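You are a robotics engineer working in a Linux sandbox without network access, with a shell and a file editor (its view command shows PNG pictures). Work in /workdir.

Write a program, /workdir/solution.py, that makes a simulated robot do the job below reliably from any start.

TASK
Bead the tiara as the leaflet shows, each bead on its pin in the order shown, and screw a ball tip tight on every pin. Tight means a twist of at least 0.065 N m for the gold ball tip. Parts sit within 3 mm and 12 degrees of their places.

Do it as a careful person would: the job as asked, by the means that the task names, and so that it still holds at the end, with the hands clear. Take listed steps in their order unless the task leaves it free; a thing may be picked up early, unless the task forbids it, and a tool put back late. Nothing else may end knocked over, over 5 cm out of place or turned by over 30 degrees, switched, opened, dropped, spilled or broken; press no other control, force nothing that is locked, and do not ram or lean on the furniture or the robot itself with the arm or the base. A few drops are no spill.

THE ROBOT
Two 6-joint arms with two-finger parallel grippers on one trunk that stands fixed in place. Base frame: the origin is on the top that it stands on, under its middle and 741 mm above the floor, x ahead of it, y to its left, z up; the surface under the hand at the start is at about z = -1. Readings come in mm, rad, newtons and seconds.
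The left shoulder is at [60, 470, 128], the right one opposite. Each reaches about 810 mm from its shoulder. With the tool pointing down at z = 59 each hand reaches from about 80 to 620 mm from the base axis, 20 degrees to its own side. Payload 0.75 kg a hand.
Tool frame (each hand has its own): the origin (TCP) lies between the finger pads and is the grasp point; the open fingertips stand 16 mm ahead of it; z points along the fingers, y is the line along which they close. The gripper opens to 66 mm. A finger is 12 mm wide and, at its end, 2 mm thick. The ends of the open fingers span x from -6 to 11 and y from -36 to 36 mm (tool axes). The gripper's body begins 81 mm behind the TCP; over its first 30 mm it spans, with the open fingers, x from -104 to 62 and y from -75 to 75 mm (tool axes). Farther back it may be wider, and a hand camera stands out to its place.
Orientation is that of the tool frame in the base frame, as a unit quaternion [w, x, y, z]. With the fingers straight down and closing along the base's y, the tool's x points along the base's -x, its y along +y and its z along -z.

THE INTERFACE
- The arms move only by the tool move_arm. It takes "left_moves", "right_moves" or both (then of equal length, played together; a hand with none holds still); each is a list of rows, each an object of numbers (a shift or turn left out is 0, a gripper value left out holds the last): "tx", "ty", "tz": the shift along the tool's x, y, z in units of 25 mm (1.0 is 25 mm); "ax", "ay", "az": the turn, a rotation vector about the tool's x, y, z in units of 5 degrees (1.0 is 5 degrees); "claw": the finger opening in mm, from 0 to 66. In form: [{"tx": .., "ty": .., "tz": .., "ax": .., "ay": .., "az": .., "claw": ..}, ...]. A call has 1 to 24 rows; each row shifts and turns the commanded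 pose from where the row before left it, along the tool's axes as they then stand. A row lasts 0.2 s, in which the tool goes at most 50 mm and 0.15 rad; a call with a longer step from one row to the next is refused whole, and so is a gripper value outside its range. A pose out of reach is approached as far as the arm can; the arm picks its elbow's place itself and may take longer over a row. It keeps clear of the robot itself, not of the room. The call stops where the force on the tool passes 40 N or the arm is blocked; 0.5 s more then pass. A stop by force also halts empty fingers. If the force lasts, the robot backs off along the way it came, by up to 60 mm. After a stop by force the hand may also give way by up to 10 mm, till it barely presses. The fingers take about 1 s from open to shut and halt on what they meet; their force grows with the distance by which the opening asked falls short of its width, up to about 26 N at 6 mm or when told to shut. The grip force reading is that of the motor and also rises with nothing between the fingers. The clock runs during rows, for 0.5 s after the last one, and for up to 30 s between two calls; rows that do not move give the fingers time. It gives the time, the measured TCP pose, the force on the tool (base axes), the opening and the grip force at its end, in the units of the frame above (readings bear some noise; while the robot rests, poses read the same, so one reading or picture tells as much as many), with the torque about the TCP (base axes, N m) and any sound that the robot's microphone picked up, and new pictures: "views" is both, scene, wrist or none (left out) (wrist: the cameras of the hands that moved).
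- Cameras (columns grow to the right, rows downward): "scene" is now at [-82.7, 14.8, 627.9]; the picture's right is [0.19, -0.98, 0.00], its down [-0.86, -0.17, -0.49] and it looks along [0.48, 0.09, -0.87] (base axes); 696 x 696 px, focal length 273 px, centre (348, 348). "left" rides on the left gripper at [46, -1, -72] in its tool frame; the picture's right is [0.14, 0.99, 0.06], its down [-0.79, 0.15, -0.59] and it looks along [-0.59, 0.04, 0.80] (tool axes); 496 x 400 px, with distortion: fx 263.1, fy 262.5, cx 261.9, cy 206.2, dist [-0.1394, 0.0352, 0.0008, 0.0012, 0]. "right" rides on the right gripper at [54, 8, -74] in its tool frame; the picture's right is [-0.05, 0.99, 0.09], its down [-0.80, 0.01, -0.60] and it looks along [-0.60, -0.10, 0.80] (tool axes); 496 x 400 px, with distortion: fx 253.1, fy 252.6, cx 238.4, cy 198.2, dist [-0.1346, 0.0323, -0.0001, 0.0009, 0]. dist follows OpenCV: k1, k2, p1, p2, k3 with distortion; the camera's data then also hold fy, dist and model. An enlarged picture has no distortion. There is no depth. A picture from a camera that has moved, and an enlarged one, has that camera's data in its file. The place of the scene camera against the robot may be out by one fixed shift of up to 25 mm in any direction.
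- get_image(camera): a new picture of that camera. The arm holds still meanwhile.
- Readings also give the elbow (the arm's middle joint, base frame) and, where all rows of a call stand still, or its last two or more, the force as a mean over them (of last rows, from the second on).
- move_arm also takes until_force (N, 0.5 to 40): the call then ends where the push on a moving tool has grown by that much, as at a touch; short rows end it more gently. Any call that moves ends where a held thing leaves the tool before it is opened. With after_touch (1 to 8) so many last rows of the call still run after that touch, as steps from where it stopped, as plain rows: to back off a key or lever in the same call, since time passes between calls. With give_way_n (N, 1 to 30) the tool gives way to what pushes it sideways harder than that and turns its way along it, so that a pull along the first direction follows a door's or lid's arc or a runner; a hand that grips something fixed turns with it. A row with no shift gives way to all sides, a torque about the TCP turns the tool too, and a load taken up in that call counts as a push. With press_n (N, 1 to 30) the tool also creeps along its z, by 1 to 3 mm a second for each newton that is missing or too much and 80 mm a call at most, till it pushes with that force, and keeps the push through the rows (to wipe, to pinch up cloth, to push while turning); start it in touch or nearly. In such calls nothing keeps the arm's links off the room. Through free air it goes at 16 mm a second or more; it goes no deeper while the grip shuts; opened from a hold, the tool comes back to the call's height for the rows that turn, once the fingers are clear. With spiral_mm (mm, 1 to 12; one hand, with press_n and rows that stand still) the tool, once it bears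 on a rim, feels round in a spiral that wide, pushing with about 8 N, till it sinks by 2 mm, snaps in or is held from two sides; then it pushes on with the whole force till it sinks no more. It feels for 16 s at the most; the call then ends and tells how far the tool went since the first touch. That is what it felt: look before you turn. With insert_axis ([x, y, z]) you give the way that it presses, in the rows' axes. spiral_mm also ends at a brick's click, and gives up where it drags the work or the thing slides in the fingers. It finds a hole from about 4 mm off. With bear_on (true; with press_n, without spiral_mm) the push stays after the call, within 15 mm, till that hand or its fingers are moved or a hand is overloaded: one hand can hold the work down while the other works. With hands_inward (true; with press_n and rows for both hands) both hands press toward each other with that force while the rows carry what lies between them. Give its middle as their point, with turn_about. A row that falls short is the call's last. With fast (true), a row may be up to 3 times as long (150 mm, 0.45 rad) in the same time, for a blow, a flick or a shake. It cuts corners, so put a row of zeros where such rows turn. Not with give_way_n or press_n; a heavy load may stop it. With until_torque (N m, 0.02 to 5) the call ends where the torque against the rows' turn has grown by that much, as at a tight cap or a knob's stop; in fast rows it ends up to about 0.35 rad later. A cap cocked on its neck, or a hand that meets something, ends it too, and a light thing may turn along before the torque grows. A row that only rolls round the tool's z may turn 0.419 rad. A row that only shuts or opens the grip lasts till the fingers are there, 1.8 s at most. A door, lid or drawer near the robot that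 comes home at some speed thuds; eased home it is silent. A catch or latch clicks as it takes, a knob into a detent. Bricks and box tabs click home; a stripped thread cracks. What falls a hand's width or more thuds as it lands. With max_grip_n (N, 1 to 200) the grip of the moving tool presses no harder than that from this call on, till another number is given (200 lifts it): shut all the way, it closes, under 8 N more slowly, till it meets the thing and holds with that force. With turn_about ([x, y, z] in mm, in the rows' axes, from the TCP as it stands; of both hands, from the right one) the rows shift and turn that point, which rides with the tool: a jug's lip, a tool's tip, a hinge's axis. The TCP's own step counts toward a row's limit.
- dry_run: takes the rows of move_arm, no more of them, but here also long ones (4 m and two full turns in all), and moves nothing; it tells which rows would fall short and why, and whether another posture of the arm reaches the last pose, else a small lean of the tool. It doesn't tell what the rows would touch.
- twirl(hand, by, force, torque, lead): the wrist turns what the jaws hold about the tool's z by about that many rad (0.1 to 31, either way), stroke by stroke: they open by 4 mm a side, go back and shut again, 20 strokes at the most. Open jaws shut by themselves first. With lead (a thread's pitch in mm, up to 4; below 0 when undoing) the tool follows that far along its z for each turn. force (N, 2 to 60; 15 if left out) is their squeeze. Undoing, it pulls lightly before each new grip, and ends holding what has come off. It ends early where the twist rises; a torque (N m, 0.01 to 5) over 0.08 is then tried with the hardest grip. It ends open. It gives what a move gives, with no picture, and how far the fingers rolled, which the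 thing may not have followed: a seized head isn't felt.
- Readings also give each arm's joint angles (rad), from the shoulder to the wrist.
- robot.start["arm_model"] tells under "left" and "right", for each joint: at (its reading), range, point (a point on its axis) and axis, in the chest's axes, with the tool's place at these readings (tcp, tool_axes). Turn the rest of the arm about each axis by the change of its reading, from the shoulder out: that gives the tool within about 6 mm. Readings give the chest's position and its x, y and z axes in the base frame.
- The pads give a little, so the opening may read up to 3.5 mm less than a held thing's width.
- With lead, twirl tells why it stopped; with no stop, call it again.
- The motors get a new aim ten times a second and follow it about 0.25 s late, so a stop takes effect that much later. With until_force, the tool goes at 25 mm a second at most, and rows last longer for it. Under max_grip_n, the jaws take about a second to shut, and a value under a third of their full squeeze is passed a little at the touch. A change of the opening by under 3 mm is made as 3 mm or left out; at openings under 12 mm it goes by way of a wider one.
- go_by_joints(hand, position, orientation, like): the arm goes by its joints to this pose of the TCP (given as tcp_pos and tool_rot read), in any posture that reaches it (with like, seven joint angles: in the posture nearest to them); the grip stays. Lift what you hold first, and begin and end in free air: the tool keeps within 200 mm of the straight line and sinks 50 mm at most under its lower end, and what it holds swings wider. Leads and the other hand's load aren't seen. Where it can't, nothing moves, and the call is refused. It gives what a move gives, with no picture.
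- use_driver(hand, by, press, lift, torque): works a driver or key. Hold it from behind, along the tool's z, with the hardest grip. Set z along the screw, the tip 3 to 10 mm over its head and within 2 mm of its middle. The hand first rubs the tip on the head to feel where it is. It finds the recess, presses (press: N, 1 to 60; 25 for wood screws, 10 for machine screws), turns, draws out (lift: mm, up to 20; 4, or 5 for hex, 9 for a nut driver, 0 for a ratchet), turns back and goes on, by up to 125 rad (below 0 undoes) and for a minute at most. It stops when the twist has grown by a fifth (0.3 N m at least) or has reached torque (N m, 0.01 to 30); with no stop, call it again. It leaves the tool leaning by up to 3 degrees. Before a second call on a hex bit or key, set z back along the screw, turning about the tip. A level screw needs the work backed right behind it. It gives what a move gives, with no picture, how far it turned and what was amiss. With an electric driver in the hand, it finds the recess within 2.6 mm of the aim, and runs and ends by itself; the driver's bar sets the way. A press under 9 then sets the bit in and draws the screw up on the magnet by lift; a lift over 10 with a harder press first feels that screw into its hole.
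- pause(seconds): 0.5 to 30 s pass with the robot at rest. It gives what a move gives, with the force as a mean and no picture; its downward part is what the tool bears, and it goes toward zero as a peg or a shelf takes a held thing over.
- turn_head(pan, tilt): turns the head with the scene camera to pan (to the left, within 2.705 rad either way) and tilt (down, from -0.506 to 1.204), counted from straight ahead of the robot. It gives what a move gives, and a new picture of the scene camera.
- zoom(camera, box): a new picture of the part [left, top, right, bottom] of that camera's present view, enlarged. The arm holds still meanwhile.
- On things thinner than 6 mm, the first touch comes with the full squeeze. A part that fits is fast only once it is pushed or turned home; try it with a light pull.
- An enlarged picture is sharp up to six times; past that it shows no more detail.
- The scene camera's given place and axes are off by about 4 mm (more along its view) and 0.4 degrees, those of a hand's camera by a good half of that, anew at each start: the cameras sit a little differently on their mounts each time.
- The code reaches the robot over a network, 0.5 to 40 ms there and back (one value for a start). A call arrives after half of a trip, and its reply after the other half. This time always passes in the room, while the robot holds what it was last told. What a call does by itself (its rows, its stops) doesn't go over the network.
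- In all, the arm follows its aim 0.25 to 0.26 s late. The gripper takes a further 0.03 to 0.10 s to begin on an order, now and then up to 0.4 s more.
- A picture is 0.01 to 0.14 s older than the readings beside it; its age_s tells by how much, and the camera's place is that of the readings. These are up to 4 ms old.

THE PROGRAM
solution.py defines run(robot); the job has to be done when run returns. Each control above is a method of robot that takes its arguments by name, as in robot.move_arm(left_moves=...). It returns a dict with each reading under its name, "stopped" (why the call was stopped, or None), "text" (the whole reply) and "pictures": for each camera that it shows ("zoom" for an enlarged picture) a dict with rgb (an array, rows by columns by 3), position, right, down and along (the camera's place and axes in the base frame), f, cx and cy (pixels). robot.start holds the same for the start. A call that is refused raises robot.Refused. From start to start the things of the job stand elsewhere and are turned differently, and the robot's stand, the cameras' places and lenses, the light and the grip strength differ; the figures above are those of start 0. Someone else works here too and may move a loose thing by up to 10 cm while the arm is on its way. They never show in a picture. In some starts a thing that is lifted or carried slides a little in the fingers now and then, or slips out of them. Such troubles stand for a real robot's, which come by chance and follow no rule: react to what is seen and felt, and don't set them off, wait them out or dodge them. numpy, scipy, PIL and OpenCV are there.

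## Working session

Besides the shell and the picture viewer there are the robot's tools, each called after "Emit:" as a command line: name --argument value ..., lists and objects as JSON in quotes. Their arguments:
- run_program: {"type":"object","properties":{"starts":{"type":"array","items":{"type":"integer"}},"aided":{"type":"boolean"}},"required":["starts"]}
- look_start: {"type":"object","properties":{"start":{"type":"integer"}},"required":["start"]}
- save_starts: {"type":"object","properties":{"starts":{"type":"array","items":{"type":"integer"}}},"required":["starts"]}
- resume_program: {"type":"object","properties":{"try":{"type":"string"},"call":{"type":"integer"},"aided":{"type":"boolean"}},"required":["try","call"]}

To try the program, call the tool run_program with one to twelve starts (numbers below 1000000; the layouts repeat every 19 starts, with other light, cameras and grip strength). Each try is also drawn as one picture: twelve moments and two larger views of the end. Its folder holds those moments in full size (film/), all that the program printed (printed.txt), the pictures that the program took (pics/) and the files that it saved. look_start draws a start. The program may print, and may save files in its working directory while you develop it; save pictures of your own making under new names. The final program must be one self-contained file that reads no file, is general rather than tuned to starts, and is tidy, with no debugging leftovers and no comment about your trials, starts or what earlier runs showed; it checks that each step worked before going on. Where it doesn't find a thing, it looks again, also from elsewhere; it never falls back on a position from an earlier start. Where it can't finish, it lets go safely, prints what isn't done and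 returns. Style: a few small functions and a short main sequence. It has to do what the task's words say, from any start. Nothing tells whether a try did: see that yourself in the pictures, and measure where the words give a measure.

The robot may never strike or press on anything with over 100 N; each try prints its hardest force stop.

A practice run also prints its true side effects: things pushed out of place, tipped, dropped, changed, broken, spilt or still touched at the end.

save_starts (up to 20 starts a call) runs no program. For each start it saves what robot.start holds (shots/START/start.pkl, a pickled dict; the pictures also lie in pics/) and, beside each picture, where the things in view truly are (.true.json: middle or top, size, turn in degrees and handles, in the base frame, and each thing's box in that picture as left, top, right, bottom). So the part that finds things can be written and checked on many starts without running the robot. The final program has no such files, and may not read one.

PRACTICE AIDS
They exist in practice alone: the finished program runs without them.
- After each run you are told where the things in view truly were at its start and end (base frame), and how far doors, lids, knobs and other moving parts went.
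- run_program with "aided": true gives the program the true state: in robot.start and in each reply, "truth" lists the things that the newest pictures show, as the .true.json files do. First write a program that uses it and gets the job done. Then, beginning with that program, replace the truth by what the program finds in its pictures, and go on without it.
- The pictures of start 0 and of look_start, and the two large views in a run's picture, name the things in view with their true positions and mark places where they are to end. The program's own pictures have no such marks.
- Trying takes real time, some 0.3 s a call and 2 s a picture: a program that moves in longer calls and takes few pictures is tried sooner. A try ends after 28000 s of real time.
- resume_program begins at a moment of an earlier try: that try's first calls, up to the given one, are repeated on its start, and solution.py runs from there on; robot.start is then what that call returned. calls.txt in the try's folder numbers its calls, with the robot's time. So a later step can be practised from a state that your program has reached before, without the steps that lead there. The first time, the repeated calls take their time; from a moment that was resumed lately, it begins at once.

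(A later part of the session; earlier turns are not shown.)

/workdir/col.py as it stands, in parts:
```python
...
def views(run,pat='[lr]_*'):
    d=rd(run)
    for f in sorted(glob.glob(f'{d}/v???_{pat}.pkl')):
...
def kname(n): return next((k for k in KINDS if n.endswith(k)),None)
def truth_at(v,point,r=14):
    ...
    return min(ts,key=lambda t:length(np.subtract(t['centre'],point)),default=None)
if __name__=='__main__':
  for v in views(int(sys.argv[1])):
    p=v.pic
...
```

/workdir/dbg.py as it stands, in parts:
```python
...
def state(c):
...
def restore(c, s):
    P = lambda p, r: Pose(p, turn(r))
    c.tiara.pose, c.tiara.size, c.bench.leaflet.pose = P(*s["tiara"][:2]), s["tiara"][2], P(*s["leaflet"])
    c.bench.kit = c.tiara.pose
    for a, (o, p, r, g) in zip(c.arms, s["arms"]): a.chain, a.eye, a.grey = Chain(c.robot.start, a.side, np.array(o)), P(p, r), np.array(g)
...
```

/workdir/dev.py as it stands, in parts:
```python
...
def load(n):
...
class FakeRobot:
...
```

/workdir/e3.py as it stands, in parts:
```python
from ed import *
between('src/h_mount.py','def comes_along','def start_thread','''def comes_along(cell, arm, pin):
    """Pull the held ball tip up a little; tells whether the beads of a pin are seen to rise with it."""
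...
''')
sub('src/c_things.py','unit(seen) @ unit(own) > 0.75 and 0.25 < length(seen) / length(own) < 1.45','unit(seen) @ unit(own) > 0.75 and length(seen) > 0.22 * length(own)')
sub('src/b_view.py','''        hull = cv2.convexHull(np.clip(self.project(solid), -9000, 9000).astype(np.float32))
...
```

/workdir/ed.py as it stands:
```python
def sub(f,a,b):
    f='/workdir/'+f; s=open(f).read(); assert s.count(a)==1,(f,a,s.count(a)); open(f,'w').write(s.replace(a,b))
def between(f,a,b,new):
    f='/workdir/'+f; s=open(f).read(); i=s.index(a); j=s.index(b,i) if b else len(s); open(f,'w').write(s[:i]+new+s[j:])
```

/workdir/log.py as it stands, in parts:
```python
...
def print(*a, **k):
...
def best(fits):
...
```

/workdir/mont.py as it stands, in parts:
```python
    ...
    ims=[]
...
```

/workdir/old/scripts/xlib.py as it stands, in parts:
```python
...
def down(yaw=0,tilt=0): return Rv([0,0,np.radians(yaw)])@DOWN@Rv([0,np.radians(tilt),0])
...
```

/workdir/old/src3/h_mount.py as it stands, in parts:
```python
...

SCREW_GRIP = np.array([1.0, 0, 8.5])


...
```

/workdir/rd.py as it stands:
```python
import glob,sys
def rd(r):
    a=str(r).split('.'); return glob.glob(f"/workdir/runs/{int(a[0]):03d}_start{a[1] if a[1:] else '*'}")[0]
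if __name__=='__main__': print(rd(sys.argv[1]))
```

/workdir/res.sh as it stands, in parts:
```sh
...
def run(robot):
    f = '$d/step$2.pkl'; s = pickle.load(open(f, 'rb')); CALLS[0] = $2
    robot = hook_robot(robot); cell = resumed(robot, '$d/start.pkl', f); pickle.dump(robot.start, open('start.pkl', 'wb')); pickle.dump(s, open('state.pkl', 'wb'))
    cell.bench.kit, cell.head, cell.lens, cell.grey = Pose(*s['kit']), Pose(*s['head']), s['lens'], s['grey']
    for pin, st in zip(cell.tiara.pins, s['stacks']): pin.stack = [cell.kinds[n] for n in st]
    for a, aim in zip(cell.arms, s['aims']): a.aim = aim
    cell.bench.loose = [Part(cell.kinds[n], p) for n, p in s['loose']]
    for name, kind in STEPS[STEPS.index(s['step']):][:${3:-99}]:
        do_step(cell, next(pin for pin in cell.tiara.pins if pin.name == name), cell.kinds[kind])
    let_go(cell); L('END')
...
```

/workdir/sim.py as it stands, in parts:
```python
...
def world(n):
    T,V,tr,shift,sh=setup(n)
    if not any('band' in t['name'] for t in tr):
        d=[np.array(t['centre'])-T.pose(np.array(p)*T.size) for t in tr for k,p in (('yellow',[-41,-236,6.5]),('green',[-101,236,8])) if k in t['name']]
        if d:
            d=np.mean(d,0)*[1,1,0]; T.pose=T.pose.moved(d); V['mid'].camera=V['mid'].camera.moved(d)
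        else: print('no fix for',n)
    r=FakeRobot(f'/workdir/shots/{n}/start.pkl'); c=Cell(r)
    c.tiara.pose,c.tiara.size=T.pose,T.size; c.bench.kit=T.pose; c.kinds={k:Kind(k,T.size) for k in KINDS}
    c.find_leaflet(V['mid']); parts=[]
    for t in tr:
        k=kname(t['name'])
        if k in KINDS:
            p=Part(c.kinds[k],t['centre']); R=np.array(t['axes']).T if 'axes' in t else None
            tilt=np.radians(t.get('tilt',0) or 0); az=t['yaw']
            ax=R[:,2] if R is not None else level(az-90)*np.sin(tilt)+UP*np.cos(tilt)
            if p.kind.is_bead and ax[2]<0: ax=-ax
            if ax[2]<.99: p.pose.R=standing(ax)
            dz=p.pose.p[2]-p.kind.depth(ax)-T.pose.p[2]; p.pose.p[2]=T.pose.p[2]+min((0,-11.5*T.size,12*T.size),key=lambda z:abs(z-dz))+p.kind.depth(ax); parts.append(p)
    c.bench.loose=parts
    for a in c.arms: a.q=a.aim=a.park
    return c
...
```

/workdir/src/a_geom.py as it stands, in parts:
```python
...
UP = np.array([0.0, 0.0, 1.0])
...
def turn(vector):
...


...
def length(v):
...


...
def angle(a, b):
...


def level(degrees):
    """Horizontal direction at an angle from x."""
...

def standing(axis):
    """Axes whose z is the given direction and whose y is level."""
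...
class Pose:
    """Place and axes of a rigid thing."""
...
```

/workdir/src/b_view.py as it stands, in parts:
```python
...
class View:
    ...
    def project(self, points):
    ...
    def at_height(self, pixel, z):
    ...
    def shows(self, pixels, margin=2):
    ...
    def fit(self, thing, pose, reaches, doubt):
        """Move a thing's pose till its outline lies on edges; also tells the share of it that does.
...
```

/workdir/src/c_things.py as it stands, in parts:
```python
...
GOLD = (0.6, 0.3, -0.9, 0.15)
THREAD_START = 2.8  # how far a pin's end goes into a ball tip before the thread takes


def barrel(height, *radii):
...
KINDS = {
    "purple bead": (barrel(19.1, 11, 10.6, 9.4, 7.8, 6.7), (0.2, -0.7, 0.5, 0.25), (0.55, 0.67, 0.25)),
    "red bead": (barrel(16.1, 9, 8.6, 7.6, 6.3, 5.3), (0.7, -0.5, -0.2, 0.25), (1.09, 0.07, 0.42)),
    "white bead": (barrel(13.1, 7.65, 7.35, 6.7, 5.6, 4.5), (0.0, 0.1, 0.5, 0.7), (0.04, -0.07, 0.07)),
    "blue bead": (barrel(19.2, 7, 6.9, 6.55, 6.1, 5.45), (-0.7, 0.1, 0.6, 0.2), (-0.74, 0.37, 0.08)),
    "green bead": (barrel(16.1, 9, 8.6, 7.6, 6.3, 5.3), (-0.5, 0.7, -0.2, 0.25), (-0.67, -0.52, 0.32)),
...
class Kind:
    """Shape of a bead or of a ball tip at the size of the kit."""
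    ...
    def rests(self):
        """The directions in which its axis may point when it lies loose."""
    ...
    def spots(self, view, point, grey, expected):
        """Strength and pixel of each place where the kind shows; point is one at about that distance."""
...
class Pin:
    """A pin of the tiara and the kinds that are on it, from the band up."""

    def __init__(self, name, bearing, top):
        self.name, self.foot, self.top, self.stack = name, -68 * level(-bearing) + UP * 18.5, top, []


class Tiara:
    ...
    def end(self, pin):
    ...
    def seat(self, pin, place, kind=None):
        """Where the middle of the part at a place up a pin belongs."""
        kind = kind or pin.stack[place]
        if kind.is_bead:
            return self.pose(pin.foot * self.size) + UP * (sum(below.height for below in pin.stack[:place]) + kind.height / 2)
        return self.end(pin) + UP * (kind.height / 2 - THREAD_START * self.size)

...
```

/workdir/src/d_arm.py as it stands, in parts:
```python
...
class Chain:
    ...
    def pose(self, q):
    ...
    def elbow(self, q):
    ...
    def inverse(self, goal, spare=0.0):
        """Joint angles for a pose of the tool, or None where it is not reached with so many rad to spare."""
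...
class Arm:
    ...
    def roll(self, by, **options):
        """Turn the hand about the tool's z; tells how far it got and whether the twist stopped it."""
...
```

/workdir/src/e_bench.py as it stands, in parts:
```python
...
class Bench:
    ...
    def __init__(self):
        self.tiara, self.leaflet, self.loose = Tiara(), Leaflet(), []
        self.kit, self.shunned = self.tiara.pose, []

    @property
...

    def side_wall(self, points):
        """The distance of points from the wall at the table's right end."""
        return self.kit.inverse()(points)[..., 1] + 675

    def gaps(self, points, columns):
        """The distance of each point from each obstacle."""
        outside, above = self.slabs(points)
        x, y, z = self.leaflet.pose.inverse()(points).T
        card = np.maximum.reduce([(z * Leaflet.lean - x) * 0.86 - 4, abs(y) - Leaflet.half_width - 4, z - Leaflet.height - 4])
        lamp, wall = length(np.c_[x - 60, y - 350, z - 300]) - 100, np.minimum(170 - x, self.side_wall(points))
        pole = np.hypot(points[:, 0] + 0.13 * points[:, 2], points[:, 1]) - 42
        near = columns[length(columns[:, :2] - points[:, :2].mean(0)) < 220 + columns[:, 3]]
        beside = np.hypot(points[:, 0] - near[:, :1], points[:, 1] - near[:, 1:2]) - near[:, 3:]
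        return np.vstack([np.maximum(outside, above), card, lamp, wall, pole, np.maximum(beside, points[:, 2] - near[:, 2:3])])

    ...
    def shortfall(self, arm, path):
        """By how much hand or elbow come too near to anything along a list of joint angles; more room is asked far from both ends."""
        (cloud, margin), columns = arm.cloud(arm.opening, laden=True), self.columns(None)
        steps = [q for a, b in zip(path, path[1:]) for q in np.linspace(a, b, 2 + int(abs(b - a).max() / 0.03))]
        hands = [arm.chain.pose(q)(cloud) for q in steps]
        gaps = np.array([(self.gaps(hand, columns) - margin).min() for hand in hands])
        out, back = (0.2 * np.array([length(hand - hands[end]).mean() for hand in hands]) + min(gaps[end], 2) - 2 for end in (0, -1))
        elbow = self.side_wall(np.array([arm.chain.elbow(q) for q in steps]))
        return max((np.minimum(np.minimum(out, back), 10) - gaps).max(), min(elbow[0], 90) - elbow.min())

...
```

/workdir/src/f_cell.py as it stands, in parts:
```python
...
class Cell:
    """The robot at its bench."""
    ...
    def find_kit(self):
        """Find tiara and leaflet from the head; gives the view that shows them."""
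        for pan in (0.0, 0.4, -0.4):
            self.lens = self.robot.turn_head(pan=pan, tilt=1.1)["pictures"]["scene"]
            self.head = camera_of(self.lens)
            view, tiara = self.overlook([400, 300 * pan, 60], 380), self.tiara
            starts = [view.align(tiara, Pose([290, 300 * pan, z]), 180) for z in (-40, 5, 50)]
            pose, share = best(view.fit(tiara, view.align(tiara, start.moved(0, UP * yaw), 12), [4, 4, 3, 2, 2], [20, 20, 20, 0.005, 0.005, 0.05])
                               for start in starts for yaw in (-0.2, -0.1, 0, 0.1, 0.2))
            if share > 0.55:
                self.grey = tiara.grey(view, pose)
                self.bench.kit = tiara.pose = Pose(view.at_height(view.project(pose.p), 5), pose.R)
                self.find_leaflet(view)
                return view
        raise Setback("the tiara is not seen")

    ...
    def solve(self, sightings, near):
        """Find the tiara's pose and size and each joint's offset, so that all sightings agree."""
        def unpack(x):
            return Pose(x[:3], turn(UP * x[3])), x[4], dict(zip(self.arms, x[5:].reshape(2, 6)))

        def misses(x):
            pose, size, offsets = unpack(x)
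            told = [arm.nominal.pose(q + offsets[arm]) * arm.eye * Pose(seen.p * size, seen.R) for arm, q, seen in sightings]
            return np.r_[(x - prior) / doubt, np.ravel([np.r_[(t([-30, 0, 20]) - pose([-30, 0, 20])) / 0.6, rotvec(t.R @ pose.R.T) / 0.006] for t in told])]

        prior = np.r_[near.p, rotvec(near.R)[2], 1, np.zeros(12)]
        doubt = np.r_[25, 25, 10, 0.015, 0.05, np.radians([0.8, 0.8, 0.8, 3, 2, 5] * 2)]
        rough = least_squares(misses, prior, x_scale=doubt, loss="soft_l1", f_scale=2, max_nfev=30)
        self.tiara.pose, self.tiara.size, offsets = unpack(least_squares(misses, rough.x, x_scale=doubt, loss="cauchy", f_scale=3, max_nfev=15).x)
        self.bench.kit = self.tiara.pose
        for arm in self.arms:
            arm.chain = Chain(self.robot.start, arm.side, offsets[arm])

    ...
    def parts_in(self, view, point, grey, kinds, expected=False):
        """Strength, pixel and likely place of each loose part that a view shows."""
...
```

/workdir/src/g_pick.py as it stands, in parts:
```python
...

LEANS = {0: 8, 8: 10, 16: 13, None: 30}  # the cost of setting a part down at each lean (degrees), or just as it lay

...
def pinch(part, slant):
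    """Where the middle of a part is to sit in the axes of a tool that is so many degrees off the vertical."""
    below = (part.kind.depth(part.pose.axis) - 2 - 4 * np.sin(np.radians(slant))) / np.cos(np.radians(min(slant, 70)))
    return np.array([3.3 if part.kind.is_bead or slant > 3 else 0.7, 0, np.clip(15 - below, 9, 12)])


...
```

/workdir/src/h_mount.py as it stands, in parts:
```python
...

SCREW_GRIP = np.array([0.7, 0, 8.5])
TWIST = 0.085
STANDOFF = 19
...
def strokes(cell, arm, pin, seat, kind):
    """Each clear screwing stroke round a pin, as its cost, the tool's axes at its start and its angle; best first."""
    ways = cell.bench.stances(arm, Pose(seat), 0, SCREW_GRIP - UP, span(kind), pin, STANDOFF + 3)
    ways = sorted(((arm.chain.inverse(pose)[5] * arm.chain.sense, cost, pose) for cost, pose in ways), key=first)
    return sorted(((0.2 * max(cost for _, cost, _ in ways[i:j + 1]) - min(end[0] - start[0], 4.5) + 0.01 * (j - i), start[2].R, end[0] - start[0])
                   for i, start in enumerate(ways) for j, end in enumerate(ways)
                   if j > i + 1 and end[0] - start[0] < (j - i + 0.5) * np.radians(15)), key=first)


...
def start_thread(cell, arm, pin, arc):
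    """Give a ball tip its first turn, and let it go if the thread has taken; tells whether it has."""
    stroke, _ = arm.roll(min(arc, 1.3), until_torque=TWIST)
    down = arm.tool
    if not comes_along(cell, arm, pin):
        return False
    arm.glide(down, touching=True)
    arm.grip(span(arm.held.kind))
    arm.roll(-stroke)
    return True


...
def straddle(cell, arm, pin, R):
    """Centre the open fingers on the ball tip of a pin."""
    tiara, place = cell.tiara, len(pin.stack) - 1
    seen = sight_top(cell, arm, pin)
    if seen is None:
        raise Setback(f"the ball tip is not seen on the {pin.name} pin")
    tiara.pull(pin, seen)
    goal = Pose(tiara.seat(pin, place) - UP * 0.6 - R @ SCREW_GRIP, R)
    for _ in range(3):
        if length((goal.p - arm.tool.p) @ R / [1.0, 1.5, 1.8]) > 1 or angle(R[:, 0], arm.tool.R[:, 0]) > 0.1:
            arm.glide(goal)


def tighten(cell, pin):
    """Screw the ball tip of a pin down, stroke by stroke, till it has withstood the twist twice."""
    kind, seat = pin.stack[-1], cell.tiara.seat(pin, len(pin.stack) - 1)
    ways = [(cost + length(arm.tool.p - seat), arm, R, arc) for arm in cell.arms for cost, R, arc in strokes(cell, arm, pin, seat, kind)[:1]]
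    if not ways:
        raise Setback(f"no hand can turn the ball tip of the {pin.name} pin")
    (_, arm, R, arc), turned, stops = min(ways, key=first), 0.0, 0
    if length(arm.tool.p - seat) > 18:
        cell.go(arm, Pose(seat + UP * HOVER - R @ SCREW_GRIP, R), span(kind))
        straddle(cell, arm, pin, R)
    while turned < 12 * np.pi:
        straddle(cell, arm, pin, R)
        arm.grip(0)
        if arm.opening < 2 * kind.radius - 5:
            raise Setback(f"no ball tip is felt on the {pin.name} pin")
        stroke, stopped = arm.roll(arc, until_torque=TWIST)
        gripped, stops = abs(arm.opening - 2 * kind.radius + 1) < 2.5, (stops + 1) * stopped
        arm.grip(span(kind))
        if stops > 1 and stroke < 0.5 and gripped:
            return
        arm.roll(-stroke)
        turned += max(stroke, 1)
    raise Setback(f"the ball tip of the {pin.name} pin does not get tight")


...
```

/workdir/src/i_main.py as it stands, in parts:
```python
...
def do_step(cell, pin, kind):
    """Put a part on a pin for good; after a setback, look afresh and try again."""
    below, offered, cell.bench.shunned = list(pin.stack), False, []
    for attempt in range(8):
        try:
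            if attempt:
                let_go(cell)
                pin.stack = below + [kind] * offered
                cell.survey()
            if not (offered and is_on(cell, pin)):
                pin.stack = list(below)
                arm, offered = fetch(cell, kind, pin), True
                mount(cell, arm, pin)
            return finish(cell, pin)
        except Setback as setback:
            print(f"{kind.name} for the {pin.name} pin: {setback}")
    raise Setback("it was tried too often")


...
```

```bash
cd /workdir && python3 - <<'E'
from ed import *
sub('src/e_bench.py','''        self.kit, self.shunned = self.tiara.pose, []
''','''        self.kit, self.home, self.shunned = self.tiara.pose, self.tiara.pose, []
''')
between('src/e_bench.py','    def side_wall(','    def gaps(','''    def fixtures(self, points):
        """The distance of points from the walls, from the wall lamp and from the things at the table's left end."""
        x, y, z = self.home.inverse()(points).T
        lamp = length(np.c_[np.minimum(x - 222, 0), y - 354, z - 238]) - 75
        return np.array([np.minimum(y + 675, 365 - x), lamp, np.maximum(550 - y, z - 75)])

''')
sub('src/e_bench.py','''        lamp, wall = length(np.c_[x - 60, y - 350, z - 300]) - 100, np.minimum(170 - x, self.side_wall(points))
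''','')
sub('src/e_bench.py','card, lamp, wall, pole, np','card, self.fixtures(points), pole, np')
sub('src/e_bench.py','elbow = self.side_wall(np.array([arm.chain.elbow(q) for q in steps]))','elbow = self.fixtures(np.array([arm.chain.elbow(q) for q in steps])).min(0)')
sub('src/f_cell.py','''                self.bench.kit = tiara.pose = Pose(view''','''                self.bench.home = self.bench.kit = tiara.pose = Pose(view''')
sub('src/f_cell.py','''        self.bench.kit = self.tiara.pose
''','''        self.bench.home = self.bench.kit = self.tiara.pose
''')
sub('sim.py','c.bench.kit=T.pose','c.bench.kit=c.bench.home=T.pose')
sub('dbg.py','c.bench.kit = c.tiara.pose','c.bench.kit = c.bench.home = c.tiara.pose')
sub('res.sh',"    for pin, st in","    cell.bench.home = cell.bench.kit\n    for pin, st in")
# screwing
sub('src/c_things.py','''        self.name, self.foot, self.top, self.stack = name, -68 * level(-bearing) + UP * 18.5, top, []''','''        self.name, self.foot, self.top = name, -68 * level(-bearing) + UP * 18.5, top
        self.stack, self.turned = [], 0.0''')
sub('src/c_things.py','"""A pin of the tiara and the kinds that are on it, from the band up."""','"""A pin of the tiara, the kinds that are on it from the band up, and the angle by which its ball tip is screwed on."""')
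sub('src/c_things.py','(kind.height / 2 - THREAD_START * self.size)','(kind.height / 2 - THREAD_START * self.size - min(PITCH * pin.turned / (2 * np.pi), 2))')
sub('src/c_things.py','''before the thread takes
''','''before the thread takes
PITCH = 0.8
''')
sub('src/h_mount.py','SCREW_GRIP = np.array([0.7, 0, 8.5])\n','')
sub('src/g_pick.py','LEANS = {','SCREW_GRIP = np.array([1.0, 0, 8.5])\nLEANS = {')
sub('src/g_pick.py','slant > 3 else 0.7,','slant > 3 else SCREW_GRIP[0],')
sub('src/h_mount.py','- UP * 0.6 - R @ SCREW_GRIP','- R @ SCREW_GRIP')
sub('src/h_mount.py','''    (_, arm, R, arc), turned, stops = min(ways, key=first), 0.0, 0''','''    (_, arm, R, arc), stops = min(ways, key=first), 0''')
sub('src/h_mount.py','''    while turned < 12 * np.pi:''','''    for _ in range(4 + int(8 * np.pi / arc)):''')
sub('src/h_mount.py','stroke < 0.5 and','stroke < 0.8 and')
sub('src/h_mount.py','''        turned += max(stroke, 1)
''','''        pin.turned += stroke
''')
sub('src/h_mount.py','''    arm.roll(-stroke)
    return True''','''    arm.roll(-stroke)
    pin.turned = stroke
    return True''')
sub('src/i_main.py','''                pin.stack = list(below)
''','''                pin.stack, pin.turned = list(below), 0.0
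''')
import pickle
c=pickle.load(open('pics/cand0.pkl','rb')); print(len(c),c[0],c[1])
E
grep -h "top ((" runs/034_start40/log.txt runs/034_start55/log.txt runs/028*/log.txt runs/033*/log.txt | wc -l;  grep -hE "STEP ball|stroke" runs/034_start40/log.txt runs/034_start55/log.txt runs/028*/log.txt runs/033*/log.txt | awk '/STEP/{printf "\n%s %s: ",$7,$8} /stroke/{printf "%s%s ",$5,($6=="STOP"?"!":"")}'
```

```text
1383 {'tag': '0', 'kind': 'white bead', 'lab': None, 's': np.float32(0.08768968), 'share': np.float64(0.2015718794672721), 'looks': array([-0.00109458,  0.00715303,  0.00556545], dtype=float32), 'bright': np.float32(-0.48516178), 'old': np.False_, 'marks': np.float32(-0.39361128), 'place': array([ 250.21103347, -231.08944356,   17.37446929]), 'im': array([[[ 94, 101,  95],
        [ 94, 102,  95],
        [ 95, 103,  95],
        ...,
        [ 84, 139, 141],
        [ 85, 141, 141],
        [ 86, 142, 142]],

       [[ 94, 101,  95],
        [ 94, 102,  95],
        [ 95, 103,  95],
        ...,
        [ 84, 139, 141],
        [ 85, 141, 141],
        [ 86, 142, 142]],

       [[ 94, 101,  95],
        [ 94, 102,  95],
        [ 95, 103,  95],
        ...,
        [ 84, 139, 141],
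        [ 85, 141, 141],
        [ 86, 142, 142]],

       ...,

       [[ 95, 146, 176],
        [ 94, 145, 175],
        [ 95, 147, 176],
        ...,
        [ 50,  84, 110],
        [ 49,  84, 111],
        [ 47,  82, 108]],

       [[106, 159, 188],
        [104, 157, 186],
        [105, 157, 187],
        ...,
        [ 48,  81, 107],
        [ 48,  81, 107],
        [ 46,  80, 106]],

       [[ 99, 151, 181],
        [ 96, 147, 177],
        [ 96, 146, 176],
        ...,
        [ 47,  80, 105],
        [ 46,  80, 104],
        [ 45,  81, 104]]], shape=(56, 56, 3), dtype=uint8)} {'tag': '0', 'kind': 'white bead', 'lab': None, 's': np.float32(0.07609208), 'share': np.float64(0.20343921365806722), 'looks': array([-0.00235224,  0.00293565,  0.00813274], dtype=float32), 'bright': np.float32(-1.1102486), 'old': np.False_, 'marks': 0.0, 'place': array([ 163.39171531, -407.51017408,    5.786292  ]), 'im': array([[[101, 165, 165],
        [102, 165, 165],
        [102, 165, 165],
        ...,
        [105, 165, 165],
        [105, 164, 164],
        [106, 165, 165]],

       [[103, 165, 166],
        [102, 164, 165],
        [101, 163, 164],
        ...,
        [107, 167, 166],
        [107, 165, 164],
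        [106, 165, 164]],

       [[104, 167, 167],
        [104, 166, 167],
        [103, 164, 165],
        ...,
        [109, 168, 167],
        [108, 167, 166],
        [107, 166, 165]],

       ...,

       [[ 46,  49,  46],
        [ 46,  49,  46],
        [ 46,  50,  47],
        ...,
        [ 40,  45,  44],
        [ 39,  45,  43],
        [ 39,  45,  43]],

       [[ 45,  48,  45],
        [ 45,  48,  46],
        [ 46,  49,  46],
        ...,
        [ 41,  45,  44],
        [ 41,  46,  45],
        [ 40,  46,  44]],

       [[ 45,  48,  44],
        [ 45,  49,  46],
        [ 45,  49,  46],
        ...,
        [ 40,  45,  43],
        [ 40,  46,  44],
        [ 40,  46,  43]]], shape=(56, 56, 3), dtype=uint8)}
0

left inner: 74/74 74/75 74/75 74/75 74/75 74/75 74/75 74/75 74/75 74/75 74/75 74/75 58/75! 19/75! 
right inner: 74/74 74/75 74/75 74/75 74/75 75/75 75/75 74/75 75/75 74/75 74/75 74/75 23/75! 20/75! 
right outer: 74/74 269/270 269/270 269/270 32/270! 32/270! 34/270! 33/270! 33/270! 34/270! 33/270! 44/270! 35/270! 34/270! 34/270! 34/270! 33/270! 33/270! 34/270! 36/270! 36/270! 38/270! 35/270! 7/270! 
left outer: 74/74 269/270 269/270 270/270 58/270! 12/270! 
centre : 74/74 270/270 269/270 270/270 36/270! 7/270! 16/270! 
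left inner: 74/74 119/120 120/120 119/120 119/120 120/120 120/120 74/75 74/75 74/75 31/75! 5/75! 
right inner: 74/74 89/90 89/90 89/90 89/90 89/90 89/90 89/90 89/90 89/90 89/90 81/90! 6/90! 
right outer: 74/74 270/270 270/270 269/270 157/270! 4/270! 
left outer: 74/74 269/270 269/270 269/270 155/270! 12/270! 
left inner: 60/60 59/60 59/60 59/60 59/60 59/60 59/60 59/60 59/60 59/60 59/60 59/60 59/60 59/60 60/60 43/60! 11/60! 
right inner: 60/60 74/75 74/75 74/75 75/75 74/75 74/75 74/75 75/75 74/75 74/75 74/75 31/75! 32/75! 38/75! 3/75! 
right outer: 74/74 269/270 269/270 270/270 52/270! 12/270! 
left outer: 74/74 269/270 270/270 261/270! 23/270! 
centre : 74/74 269/270 269/270 269/270 34/270! 6/270! 
left inner: 74/74 89/90 89/90 89/90 88/90 89/90 89/90 90/90 89/90 89/90 45/90! 7/90! 
right inner: 60/60 74/75 75/75 75/75 74/75 74/75 74/75 75/75 75/75 74/75 74/75 74/75 29/75! 6/75! 
right outer: 74/74 269/270 269/270 269/270 41/270! 4/270! 
left outer: 74/74 270/270 269/270 270/270 53/270! 10/270! 
centre : 74/74 269/270 269/270 269/270 27/270! 6/270! 
```

```bash
cd /workdir && python3 - <<'E'
from ed import *
sub('src/c_things.py','self.stack, self.turned = [], 0.0','self.stack, self.sunk = [], 0.0')
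sub('src/c_things.py','and the angle by which its ball tip is screwed on.','and how far its ball tip is screwed down.')
sub('src/c_things.py','min(PITCH * pin.turned / (2 * np.pi), 2))','pin.sunk)')
sub('src/c_things.py','PITCH = 0.8\n','THREAD_RUN = 2.0  # how much farther it goes till the tip is tight\nPITCH = 0.8\n')
sub('src/g_pick.py','[1.0, 0, 8.5]','[1.0, 0, 9.3]')
sub('src/h_mount.py','SCREW_GRIP - UP, span','SCREW_GRIP - UP * (THREAD_RUN - pin.sunk), span')
sub('src/h_mount.py','''        pin.turned += stroke
''','''        pin.sunk = min(pin.sunk + PITCH * stroke / (2 * np.pi), THREAD_RUN)
''')
sub('src/h_mount.py','''    pin.turned = stroke
''','')
sub('src/i_main.py','pin.stack, pin.turned','pin.stack, pin.sunk')
import pickle, numpy as np
np.set_printoptions(precision=2,suppress=True,linewidth=200)
c=pickle.load(open('pics/cand0.pkl','rb'))+pickle.load(open('pics/cand1.pkl','rb'))
from collections import Counter
print(Counter((x['kind'],x['lab']) for x in c if x['s']>.2))
for k in sorted({(x['kind'],str(x['lab'])) for x in c}):
    X=np.array([[*x['looks'],x['bright'],x['share'],x['s']] for x in c if (x['kind'],str(x['lab']))==k and x['s']>.2])
    if len(X): print(k,len(X),'\n',np.percentile(X,[0,5,50,95,100],axis=0).T.ravel())
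E
```

```text
Counter({('ball tip', 'ball tip'): 194, ('blue bead', 'blue bead'): 116, ('red bead', 'red bead'): 114, ('white bead', None): 110, ('white bead', 'white bead'): 106, ('purple bead', 'purple bead'): 40, ('ball tip', None): 38, ('ball tip', 'yellow bead'): 32, ('purple bead', 'red bead'): 30, ('white bead', 'ball tip'): 2, ('blue bead', None): 1, ('ball tip', 'blue bead'): 1})
('ball tip', 'None') 38 
 [ 0.17  0.19  0.24  0.32  0.34 -1.36 -1.26 -0.6  -0.29 -0.29  0.01  0.02  0.1   0.48  0.56 -0.82 -0.7  -0.38 -0.1  -0.08  0.17  0.17  0.31  0.48  0.51  0.21  0.25  0.41  1.29  1.39]
('ball tip', 'ball tip') 194 
 [ 0.19  0.23  0.28  0.36  0.39 -1.15 -0.91 -0.74 -0.61 -0.57  0.45  0.54  0.64  0.72  0.79 -1.04 -0.84 -0.55 -0.14 -0.03  0.23  0.28  0.4   0.56  0.65  0.38  0.48  0.71  0.92  1.05]
('ball tip', 'blue bead') 1 
 [ 0.23  0.23  0.23  0.23  0.23 -0.26 -0.26 -0.26 -0.26 -0.26  0.07  0.07  0.07  0.07  0.07 -0.69 -0.69 -0.69 -0.69 -0.69  0.19  0.19  0.19  0.19  0.19  0.2   0.2   0.2   0.2   0.2 ]
('ball tip', 'yellow bead') 32 
 [ 0.18  0.18  0.23  0.31  0.31 -1.54 -1.44 -1.2  -1.   -0.93  0.32  0.34  0.45  0.54  0.58 -0.46 -0.45 -0.25  0.15  0.24  0.33  0.35  0.43  0.48  0.51  1.02  1.02  1.24  1.37  1.56]
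('blue bead', 'None') 1 
 [-0.83 -0.83 -0.83 -0.83 -0.83  0.25  0.25  0.25  0.25  0.25  0.1   0.1   0.1   0.1   0.1  -0.24 -0.24 -0.24 -0.24 -0.24  0.28  0.28  0.28  0.28  0.28  0.74  0.74  0.74  0.74  0.74]
('blue bead', 'blue bead') 116 
 [-1.08 -0.96 -0.74 -0.6  -0.55  0.25  0.26  0.36  0.41  0.45  0.02  0.02  0.05  0.16  0.19 -0.59 -0.54 -0.2   0.1   0.19  0.1   0.15  0.28  0.46  0.68  0.56  0.65  0.85  1.08  1.16]
('purple bead', 'purple bead') 40 
 [ 0.49  0.5   0.56  0.61  0.63  0.58  0.58  0.68  0.76  0.78  0.11  0.17  0.24  0.31  0.33 -0.85 -0.81 -0.48 -0.19 -0.11  0.26  0.28  0.38  0.49  0.61  0.42  0.49  0.56  0.7   0.77]
('purple bead', 'red bead') 30 
 [ 1.01  1.05  1.15  1.28  1.32  0.16  0.2   0.3   0.38  0.42  0.18  0.23  0.36  0.43  0.47 -1.26 -1.23 -0.88 -0.53 -0.45  0.05  0.08  0.18  0.26  0.28  0.35  0.37  0.48  0.63  0.65]
('red bead', 'red bead') 114 
 [ 0.95  0.99  1.12  1.26  1.35 -0.32 -0.13  0.07  0.34  0.42  0.25  0.3   0.43  0.54  0.61 -1.47 -1.34 -1.02 -0.56 -0.37  0.31  0.36  0.42  0.55  0.74  0.56  0.69  0.88  0.99  1.04]
('white bead', 'None') 110 
 [-0.1  -0.03  0.03  0.12  0.23 -0.3  -0.21 -0.05  0.1   0.14  0.    0.01  0.04  0.21  0.54 -1.91 -1.34 -0.93 -0.17  0.16  0.12  0.15  0.21  0.33  0.57  0.2   0.2   0.23  0.38  0.68]
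('white bead', 'ball tip') 2 
 [ 0.02  0.02  0.06  0.09  0.09 -0.1  -0.1  -0.08 -0.06 -0.06  0.03  0.03  0.03  0.04  0.04 -0.6  -0.59 -0.54 -0.49 -0.49  0.18  0.19  0.21  0.23  0.23  0.25  0.25  0.27  0.29  0.3 ]
('white bead', 'white bead') 106 
 [ 0.02  0.03  0.04  0.05  0.06 -0.12 -0.1  -0.08 -0.06  0.01  0.01  0.04  0.07  0.11  0.16 -0.38 -0.1   0.23  0.56  0.67  0.3   0.44  0.67  0.82  0.85  0.22  0.31  0.65  0.93  1.11]
```

```bash
cd /workdir && cat > t1.py <<'E'
from dev import *
c=pickle.load(open('pics/cand0.pkl','rb'))+pickle.load(open('pics/cand1.pkl','rb')); c=[x for x in c if x['s']>.2]
for k in sorted({(x['kind'],str(x['lab'])) for x in c}):
    own=np.array(KINDS[k[0]][2]); X=np.array([[angle(x['looks'],own),length(x['looks'])/length(own),angle(x['looks'],KINDS['yellow bead'][2])-angle(x['looks'],own)] for x in c if (x['kind'],str(x['lab']))==k])
    print(k,len(X),np.percentile(X,[0,5,50,95,100],axis=0).T.ravel())
for x in c:
    if x['kind']=='ball tip' and x['lab'] is None and x['looks'][2]>.2: print(x['tag'],x['looks'],x['place'].round(),round(x['share'],2))
print()
for x in c:
    if x['kind']=='white bead' and (x['lab']!='white bead' and x['bright']>-.55 and length(x['looks']-KINDS['white bead'][2])<.19 or x['lab']=='white bead' and (x['bright']<0 or x['share']<.42)): print(x['tag'],x['lab'],x['looks'],x['place'].round(),'share %.2f b %.2f s %.2f'%(x['share'],x['bright'],x['s']))
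E
python3 t1.py
```

```text
('ball tip', 'None') 38 [ 0.32  0.33  0.53  0.7   0.71  0.37  0.37  0.68  1.38  1.5  -0.36 -0.36 -0.23 -0.1  -0.07]
('ball tip', 'ball tip') 194 [0.01 0.02 0.06 0.11 0.18 0.83 0.89 1.03 1.19 1.44 0.03 0.15 0.31 0.36 0.36]
('ball tip', 'blue bead') 1 [ 0.59  0.59  0.59  0.59  0.59  0.35  0.35  0.35  0.35  0.35 -0.06 -0.06 -0.06 -0.06 -0.06]
('ball tip', 'yellow bead') 32 [ 0.28  0.31  0.37  0.43  0.44  1.05  1.12  1.33  1.55  1.68 -0.36 -0.36 -0.35 -0.26 -0.19]
('blue bead', 'None') 1 [0.17 0.17 0.17 0.17 0.17 1.05 1.05 1.05 1.05 1.05 1.82 1.82 1.82 1.82 1.82]
('blue bead', 'blue bead') 116 [0.   0.02 0.08 0.19 0.22 0.79 0.85 1.01 1.22 1.37 1.77 1.81 2.07 2.14 2.14]
('purple bead', 'purple bead') 40 [0.01 0.02 0.05 0.12 0.13 0.86 0.91 1.02 1.09 1.14 1.85 1.91 2.02 2.06 2.07]
('purple bead', 'red bead') 30 [0.56 0.56 0.6  0.67 0.69 1.2  1.26 1.37 1.52 1.56 0.74 0.77 0.92 1.01 1.04]
('red bead', 'red bead') 114 [0.   0.01 0.1  0.26 0.36 0.86 0.94 1.04 1.17 1.23 0.62 0.95 1.29 1.33 1.33]
('white bead', 'None') 110 [ 0.04  0.13  0.42  2.14  2.21  0.13  0.23  0.88  3.02  5.03 -0.43 -0.24  0.2   0.44  0.45]
('white bead', 'ball tip') 2 [ 0.25  0.26  0.37  0.48  0.49  0.63  0.66  0.97  1.29  1.32 -0.04 -0.04 -0.01  0.02  0.02]
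('white bead', 'white bead') 106 [ 0.02  0.05  0.15  0.32  1.2   0.55  0.76  1.09  1.37  1.84 -0.18 -0.1   0.29  0.44  0.45]
0 [ 0.24 -1.23  0.45] [ 343. -194.   17.] 0.46
4 [ 0.22 -1.25  0.5 ] [ 286. -211.   11.] 0.43
4 [ 0.21 -1.29  0.47] [ 287. -212.   11.] 0.51
8 [ 0.21 -1.11  0.42] [ 279. -201.   16.] 0.42
8 [ 0.21 -1.11  0.4 ] [ 278. -201.   16.] 0.48
12 [ 0.25 -1.16  0.45] [ 266. -176.   10.] 0.4
12 [ 0.24 -1.2   0.47] [ 266. -177.   10.] 0.46
s/027_start7 [ 0.31 -0.99  0.39] [ 201. -189.    7.] 0.4
s/027_start7 [ 0.31 -1.03  0.42] [ 200. -189.    7.] 0.43
7 [ 0.3  -1.01  0.34] [ 200. -186.    8.] 0.45
7 [ 0.27 -0.59  0.21] [214. 101.   8.] 0.27
7 [ 0.29 -0.98  0.38] [ 200. -187.    8.] 0.49
s/027_start0 [ 0.24 -1.36  0.56] [ 339. -198.   17.] 0.43
s/028_start7 [ 0.32 -1.02  0.36] [ 200. -189.    6.] 0.4
s/028_start7 [ 0.31 -1.04  0.43] [ 200. -189.    6.] 0.45

2 white bead [ 0.03 -0.08  0.05] [ 26. 119.   7.] share 0.37 b 0.49 s 0.36
2 white bead [ 0.04 -0.11  0.08] [266. 315.   7.] share 0.49 b -0.17 s 0.33
2 white bead [ 0.04 -0.1   0.08] [348. 229.  19.] share 0.77 b -0.18 s 0.80
2 white bead [ 0.04 -0.1   0.05] [267. 315.   7.] share 0.57 b -0.10 s 0.47
6 None [-0.    0.    0.02] [414.  14.  13.] share 0.22 b -0.13 s 0.20
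6 white bead [ 0.04 -0.08  0.09] [432. 201.  13.] share 0.63 b -0.17 s 0.32
10 white bead [ 0.05 -0.07  0.04] [82. 71. -3.] share 0.39 b 0.08 s 0.22
12 None [ 0.12 -0.17  0.03] [350.  -2.  10.] share 0.22 b -0.33 s 0.34
14 white bead [ 0.03 -0.07  0.07] [ 231. -358.   10.] share 0.54 b -0.07 s 0.45
14 None [ 0.02 -0.03  0.05] [-13.  50.  -2.] share 0.25 b -0.52 s 0.26
16 None [0.   0.01 0.01] [ 189. -287.   16.] share 0.15 b -0.54 s 0.31
16 white bead [ 0.05 -0.09  0.09] [412. 165.  16.] share 0.50 b -0.04 s 0.54
/029_start13 None [-0.02 -0.02  0.03] [  2. 367.   2.] share 0.20 b -0.49 s 0.26
/034_start55 None [-0.01 -0.03  0.03] [ -5. -51.   6.] share 0.25 b -0.51 s 0.20
/034_start55 None [ 0.16 -0.21  0.08] [389. -97.  19.] share 0.28 b -0.28 s 0.33
/034_start55 white bead [ 0.04 -0.1   0.12] [452. 209.  19.] share 0.53 b -0.10 s 0.34
/034_start55 white bead [ 0.04 -0.09  0.09] [213. 197.  19.] share 0.73 b -0.04 s 0.92
3 None [ 0.02 -0.03  0.02] [277. 251.  19.] share 0.19 b -0.43 s 0.26
7 None [ 0.04 -0.07  0.  ] [528. 280.  -3.] share 0.17 b 0.14 s 0.24
7 None [ 0.06 -0.08  0.05] [324. 287.   8.] share 0.46 b 0.16 s 0.52
9 None [-0.01  0.    0.02] [ 365. -106.   13.] share 0.23 b -0.08 s 0.21
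11 white bead [ 0.03 -0.08  0.05] [97. 52.  4.] share 0.34 b 0.50 s 0.35
11 white bead [ 0.04 -0.09  0.06] [221. 207.  15.] share 0.63 b -0.01 s 0.76
13 ball tip [ 0.09 -0.1   0.04] [152. 373.  -1.] share 0.18 b -0.49 s 0.25
13 None [ 0.04 -0.05  0.07] [  5. 357.  -1.] share 0.22 b -0.36 s 0.29
17 None [ 0.01 -0.04  0.04] [-12.  49.   4.] share 0.17 b -0.44 s 0.22
17 white bead [ 0.05 -0.11  0.05] [213. 199.  16.] share 0.57 b -0.09 s 0.76
17 white bead [ 0.05 -0.1   0.16] [450. 210.  16.] share 0.57 b -0.38 s 0.27
17 white bead [ 0.05 -0.11  0.07] [212. 200.  16.] share 0.60 b -0.06 s 0.89
s/027_start0 white bead [ 0.03 -0.08  0.06] [54. 61.  6.] share 0.34 b 0.03 s 0.26
/034_start56 white bead [ 0.04 -0.08  0.05] [ 74. 127.   1.] share 0.30 b 0.47 s 0.27
/034_start56 white bead [ 0.05 -0.09  0.1 ] [314.   4.  12.] share 0.52 b -0.03 s 0.31
```

```bash
cd /workdir && sed -i 's/views(int(sys.argv\[1\]))/views(sys.argv[1])/; s/^    print(v.name,k.name,looks.*/    print(v.name,k.name.split()[0],*looks.round(2),round(angle(looks,k.looks),2),round(length(looks)\/length(k.looks),2),k.colour_shows(v,pixel,scale,p["grey"],False))/' col.py && (for r in 34.40 34.55 28; do python3 col.py $r; done > s1.txt) && python3 - <<'E'
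from ed import *
between('src/c_things.py','''        nearest = min(KINDS''','''    def spots(''','''        if white:
            return length(looks - self.looks) < 0.15 and np.median(body) > np.median(view.log[::8, ::8].max(2)) - 0.42
        nearest = min((angle(looks, KINDS[name][2]), name) for name in KINDS if name != "white bead")
        return nearest[1] == self.name and nearest[0] < 0.45 and length(looks) > 0.62 * length(self.looks)

''')
E
(for r in 34.40 34.55 28; do python3 col.py $r; done > s2.txt); for f in s1 s2; do grep watch $f.txt | awk '{n[$2]++; if($NF=="True")t[$2]++} END{for(k in n)printf "%s %d/%d  ",k,t[k],n[k]; print ""}'; done; grep watch s2.txt | grep False | head -50 | cut -c1-70
```

```text
ball 49/55  purple 9/9  red 27/27  white 20/27  blue 44/51  
ball 37/55  purple 8/9  red 27/27  white 20/27  blue 35/51  
v032_l_watch blue -0.43 0.24 0.03 0.05 0.59 False
v033_l_watch blue -0.39 0.23 0.07 0.07 0.55 False
v051_r_watch blue -0.44 0.23 0.07 0.05 0.6 False
v055_r_watch blue -0.4 0.23 0.1 0.13 0.57 False
v070_l_watch white 0.07 -0.15 0.25 0.27 2.77 False
v079_r_watch blue -0.35 0.22 0.16 0.28 0.53 False
v081_l_watch blue -0.31 0.21 0.11 0.22 0.47 False
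v106_r_watch ball 0.24 -0.62 0.11 0.53 0.68 False
v123_r_watch ball 0.29 -0.69 0.12 0.53 0.76 False
v127_r_watch ball 0.26 -0.65 0.13 0.5 0.72 False
v129_r_watch ball 0.24 -0.64 0.34 0.22 0.77 False
v130_r_watch ball 0.27 -0.68 0.35 0.25 0.81 False
v174_l_watch ball 0.23 -0.64 0.2 0.4 0.71 False
v190_l_watch ball 0.26 -0.66 0.29 0.29 0.77 False
v030_l_watch blue -0.4 0.21 0.23 0.37 0.61 False
v046_r_watch blue -0.36 0.2 0.08 0.11 0.5 False
v048_r_watch blue -0.29 0.21 0.05 0.17 0.44 False
v051_r_watch blue -0.31 0.2 0.13 0.28 0.47 False
v059_r_watch white 0.05 -0.1 0.3 0.5 3.04 False
v060_r_watch white 0.12 -0.2 0.07 0.41 2.29 False
v064_l_watch white 0.06 -0.13 0.23 0.28 2.53 False
v065_l_watch white 0.07 -0.14 0.32 0.4 3.3 False
v066_l_watch white 0.08 -0.15 0.24 0.23 2.73 False
v188_r_watch ball 0.26 -0.65 0.33 0.25 0.78 False
v204_l_watch ball 0.28 -0.69 0.21 0.41 0.78 False
v025_l_watch purple 0.38 0.38 0.09 0.15 0.6 False
v029_l_watch blue -0.4 0.17 0.1 0.13 0.54 False
v030_l_watch blue -0.45 0.21 0.1 0.1 0.61 False
v031_l_watch blue -0.37 0.16 0.21 0.38 0.55 False
v059_l_watch white 0.04 -0.06 0.23 0.56 2.26 False
v077_l_watch blue -0.39 0.16 0.05 0.07 0.51 False
v079_l_watch blue -0.25 0.13 0.13 0.33 0.37 False
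v082_l_watch blue -0.37 0.17 0.08 0.1 0.5 False
v133_r_watch ball 0.38 -0.8 0.27 0.39 0.93 False
v134_r_watch ball 0.38 -0.82 0.13 0.55 0.92 False
v153_r_watch ball 0.38 -0.83 0.11 0.57 0.92 False
v155_r_watch ball 0.39 -0.81 0.17 0.51 0.92 False
v165_r_watch ball 0.37 -0.77 0.17 0.5 0.88 False
v166_l_watch ball 0.34 -0.74 0.23 0.41 0.85 False
v174_r_watch ball 0.34 -0.74 0.17 0.48 0.84 False
v175_r_watch ball 0.34 -0.75 0.16 0.49 0.85 False
v176_r_watch ball 0.34 -0.74 0.16 0.5 0.84 False
```

```bash
cd /workdir && (timeout 560 python3 sv.py 0 > s1.txt & timeout 560 python3 sv.py 1 > s2.txt; wait); cat s1.txt s2.txt | sed -E "s/\('(green|yello)', /(\1 /g" | cut -c1-190
```

```text
0 16 3s missed [] extra [(yello 342, -194)]
2 16 3s missed [] extra [(green 171, 235)]
4 16 3s missed [] extra [(yello 286, -212)]
6 16 3s missed [] extra [(green 238, 232)]
8 16 3s missed [] extra [(yello 278, -200)]
10 17 3s missed [] extra []
12 16 3s missed [] extra [(yello 265, -176)]
14 16 3s missed [] extra [(green 204, 179)]
16 16 3s missed [] extra [(green 222, 193)]
18 17 3s missed [] extra []
s/027_start7 16 3s missed [] extra [(yello 200, -189)]
/029_start13 17 3s missed [] extra []
/034_start55 16 3s missed [] extra [(green 247, 227)]
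1 17 3s missed [] extra []
3 16 3s missed [] extra [(green 173, 229)]
5 17 3s missed [] extra []
7 16 3s missed [] extra [(yello 200, -186), ('white', 528, 280)]
9 16 3s missed [] extra [(green 202, 178)]
11 16 3s missed [] extra [(green 174, 237)]
13 17 3s missed [] extra [('white', 5, 358)]
15 17 3s missed [] extra []
17 16 3s missed [] extra [(green 247, 230)]
s/027_start0 16 3s missed [] extra [(yello 338, -198)]
s/028_start7 16 3s missed [] extra [(yello 200, -189)]
/034_start40 16 3s missed [] extra [(green 170, 239)]
/034_start56 17 3s missed [] extra []
```

```bash
cd /workdir && ls runs/*/v*suspects.pkl | cut -d/ -f2 | uniq -c; cat > t1.py <<'E'
from col import *
from collections import defaultdict
out=defaultdict(list); tot=defaultdict(int)
for run in sys.argv[1:]:
  d=rd(run); c=Cell(FakeRobot(d+'/start.pkl')); s=pickle.load(open(d+'/state.pkl','rb')); c.bench.leaflet.pose=Pose(s['leaflet'][0],turn(s['leaflet'][1]))
  for v in views(run,'[lr]_suspects'):
    p=v.pic; T=p['tiara']; c.tiara.pose=c.bench.kit=c.bench.home=Pose(T[0],T[1]); c.tiara.size=T[2]; K={n:Kind(n,T[2]) for n in KINDS}
    for pin,s in zip(c.tiara.pins,T[3]): pin.stack=[K[n] for n in s]
    for t in p['truth'] or []:
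        if kname(t['name']):
            u=v.project(np.array(t['centre'],float))
            if v.shows(u,15) and not v.hidden[int(u[1]),int(u[0])] and t['centre'][2]<T[0][2]+22: tot[kname(t['name'])]+=1
    for st,pixel,part in list(c.parts_in(v,p['point'],p['grey'],[K[n] for n in KINDS if n[0] not in 'gy'],True)):
        kind=part.kind; pose,share=best(kind.fit(v,Pose(v.at_height(pixel,part.pose.p[2]),standing(a)),[25]*3,.05) for a in kind.rests())
        t=truth_at(v,part.pose.p,16); out[kind.name,t and kname(t['name'])].append((round(share,2),round(float(st),2)))
print(dict(tot))
for k,x in out.items(): print(k,len(x),' '.join(f'{a}/{b}' for a,b in sorted(x,reverse=k[0]!=k[1])[:14]))
E
timeout 560 python3 t1.py 34.55
```

```text
     17 034_start55
{'blue bead': 8, 'ball tip': 15, 'red bead': 5, 'yellow bead': 1}
('white bead', 'ball tip') 3 0.45/0.24 0.42/0.24 0.36/0.23
('white bead', None) 20 0.43/0.22 0.38/0.2 0.32/0.35 0.32/0.27 0.31/0.3 0.3/0.22 0.3/0.2 0.29/0.35 0.29/0.25 0.29/0.24 0.27/0.33 0.27/0.24 0.24/0.29 0.24/0.22
('blue bead', 'blue bead') 8 0.28/0.68 0.32/0.68 0.33/0.54 0.38/0.65 0.38/0.68 0.4/0.63 0.43/0.59 0.47/0.64
('ball tip', 'ball tip') 14 0.33/0.5 0.35/0.58 0.41/0.51 0.42/0.37 0.42/0.51 0.44/0.73 0.45/0.72 0.54/0.75 0.55/0.76 0.57/0.7 0.58/0.7 0.76/0.76 0.83/0.35 0.87/0.36
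('red bead', 'red bead') 5 0.44/0.81 0.48/0.8 0.56/0.82 0.57/0.82 0.73/0.27
('ball tip', None) 3 0.56/0.25 0.27/0.21 0.22/0.2
('ball tip', 'yellow bead') 1 0.43/1.14
```

```bash
cd /workdir && cat runs/02[789]*/log.txt runs/03*/log.txt | awk '$4=="learn"{if($6>b)b=$6; k=$5; n++; t=$0~/true/} $4=="plan"&&n>1{print k,b,t; b=0;n=0} $4=="take"||$4=="STEP"||$4=="set"{b=0;n=0}' | sort -k1,1 -k2,2n | awk '{c[$1]++; if(c[$1]<=10) s[$1]=s[$1]" "$2($3?"":"?")} END{for(k in s)print k,c[k],s[k]}'
```

```text
ball 39  0.64 0.65 0.65 0.75 0.76 0.76 0.77 0.79 0.80 0.80
red 17  0.67 0.69 0.70 0.72 0.74 0.74 0.74 0.75 0.75 0.75
whit 16  0.46? 0.82 0.85 0.85 0.85 0.87 0.87 0.87 0.88 0.88
purp 7  0.69 0.69 0.69 0.71 0.73 0.73 0.73
blue 35  0.64 0.66 0.67 0.68 0.68 0.70 0.70 0.70 0.71 0.71
```

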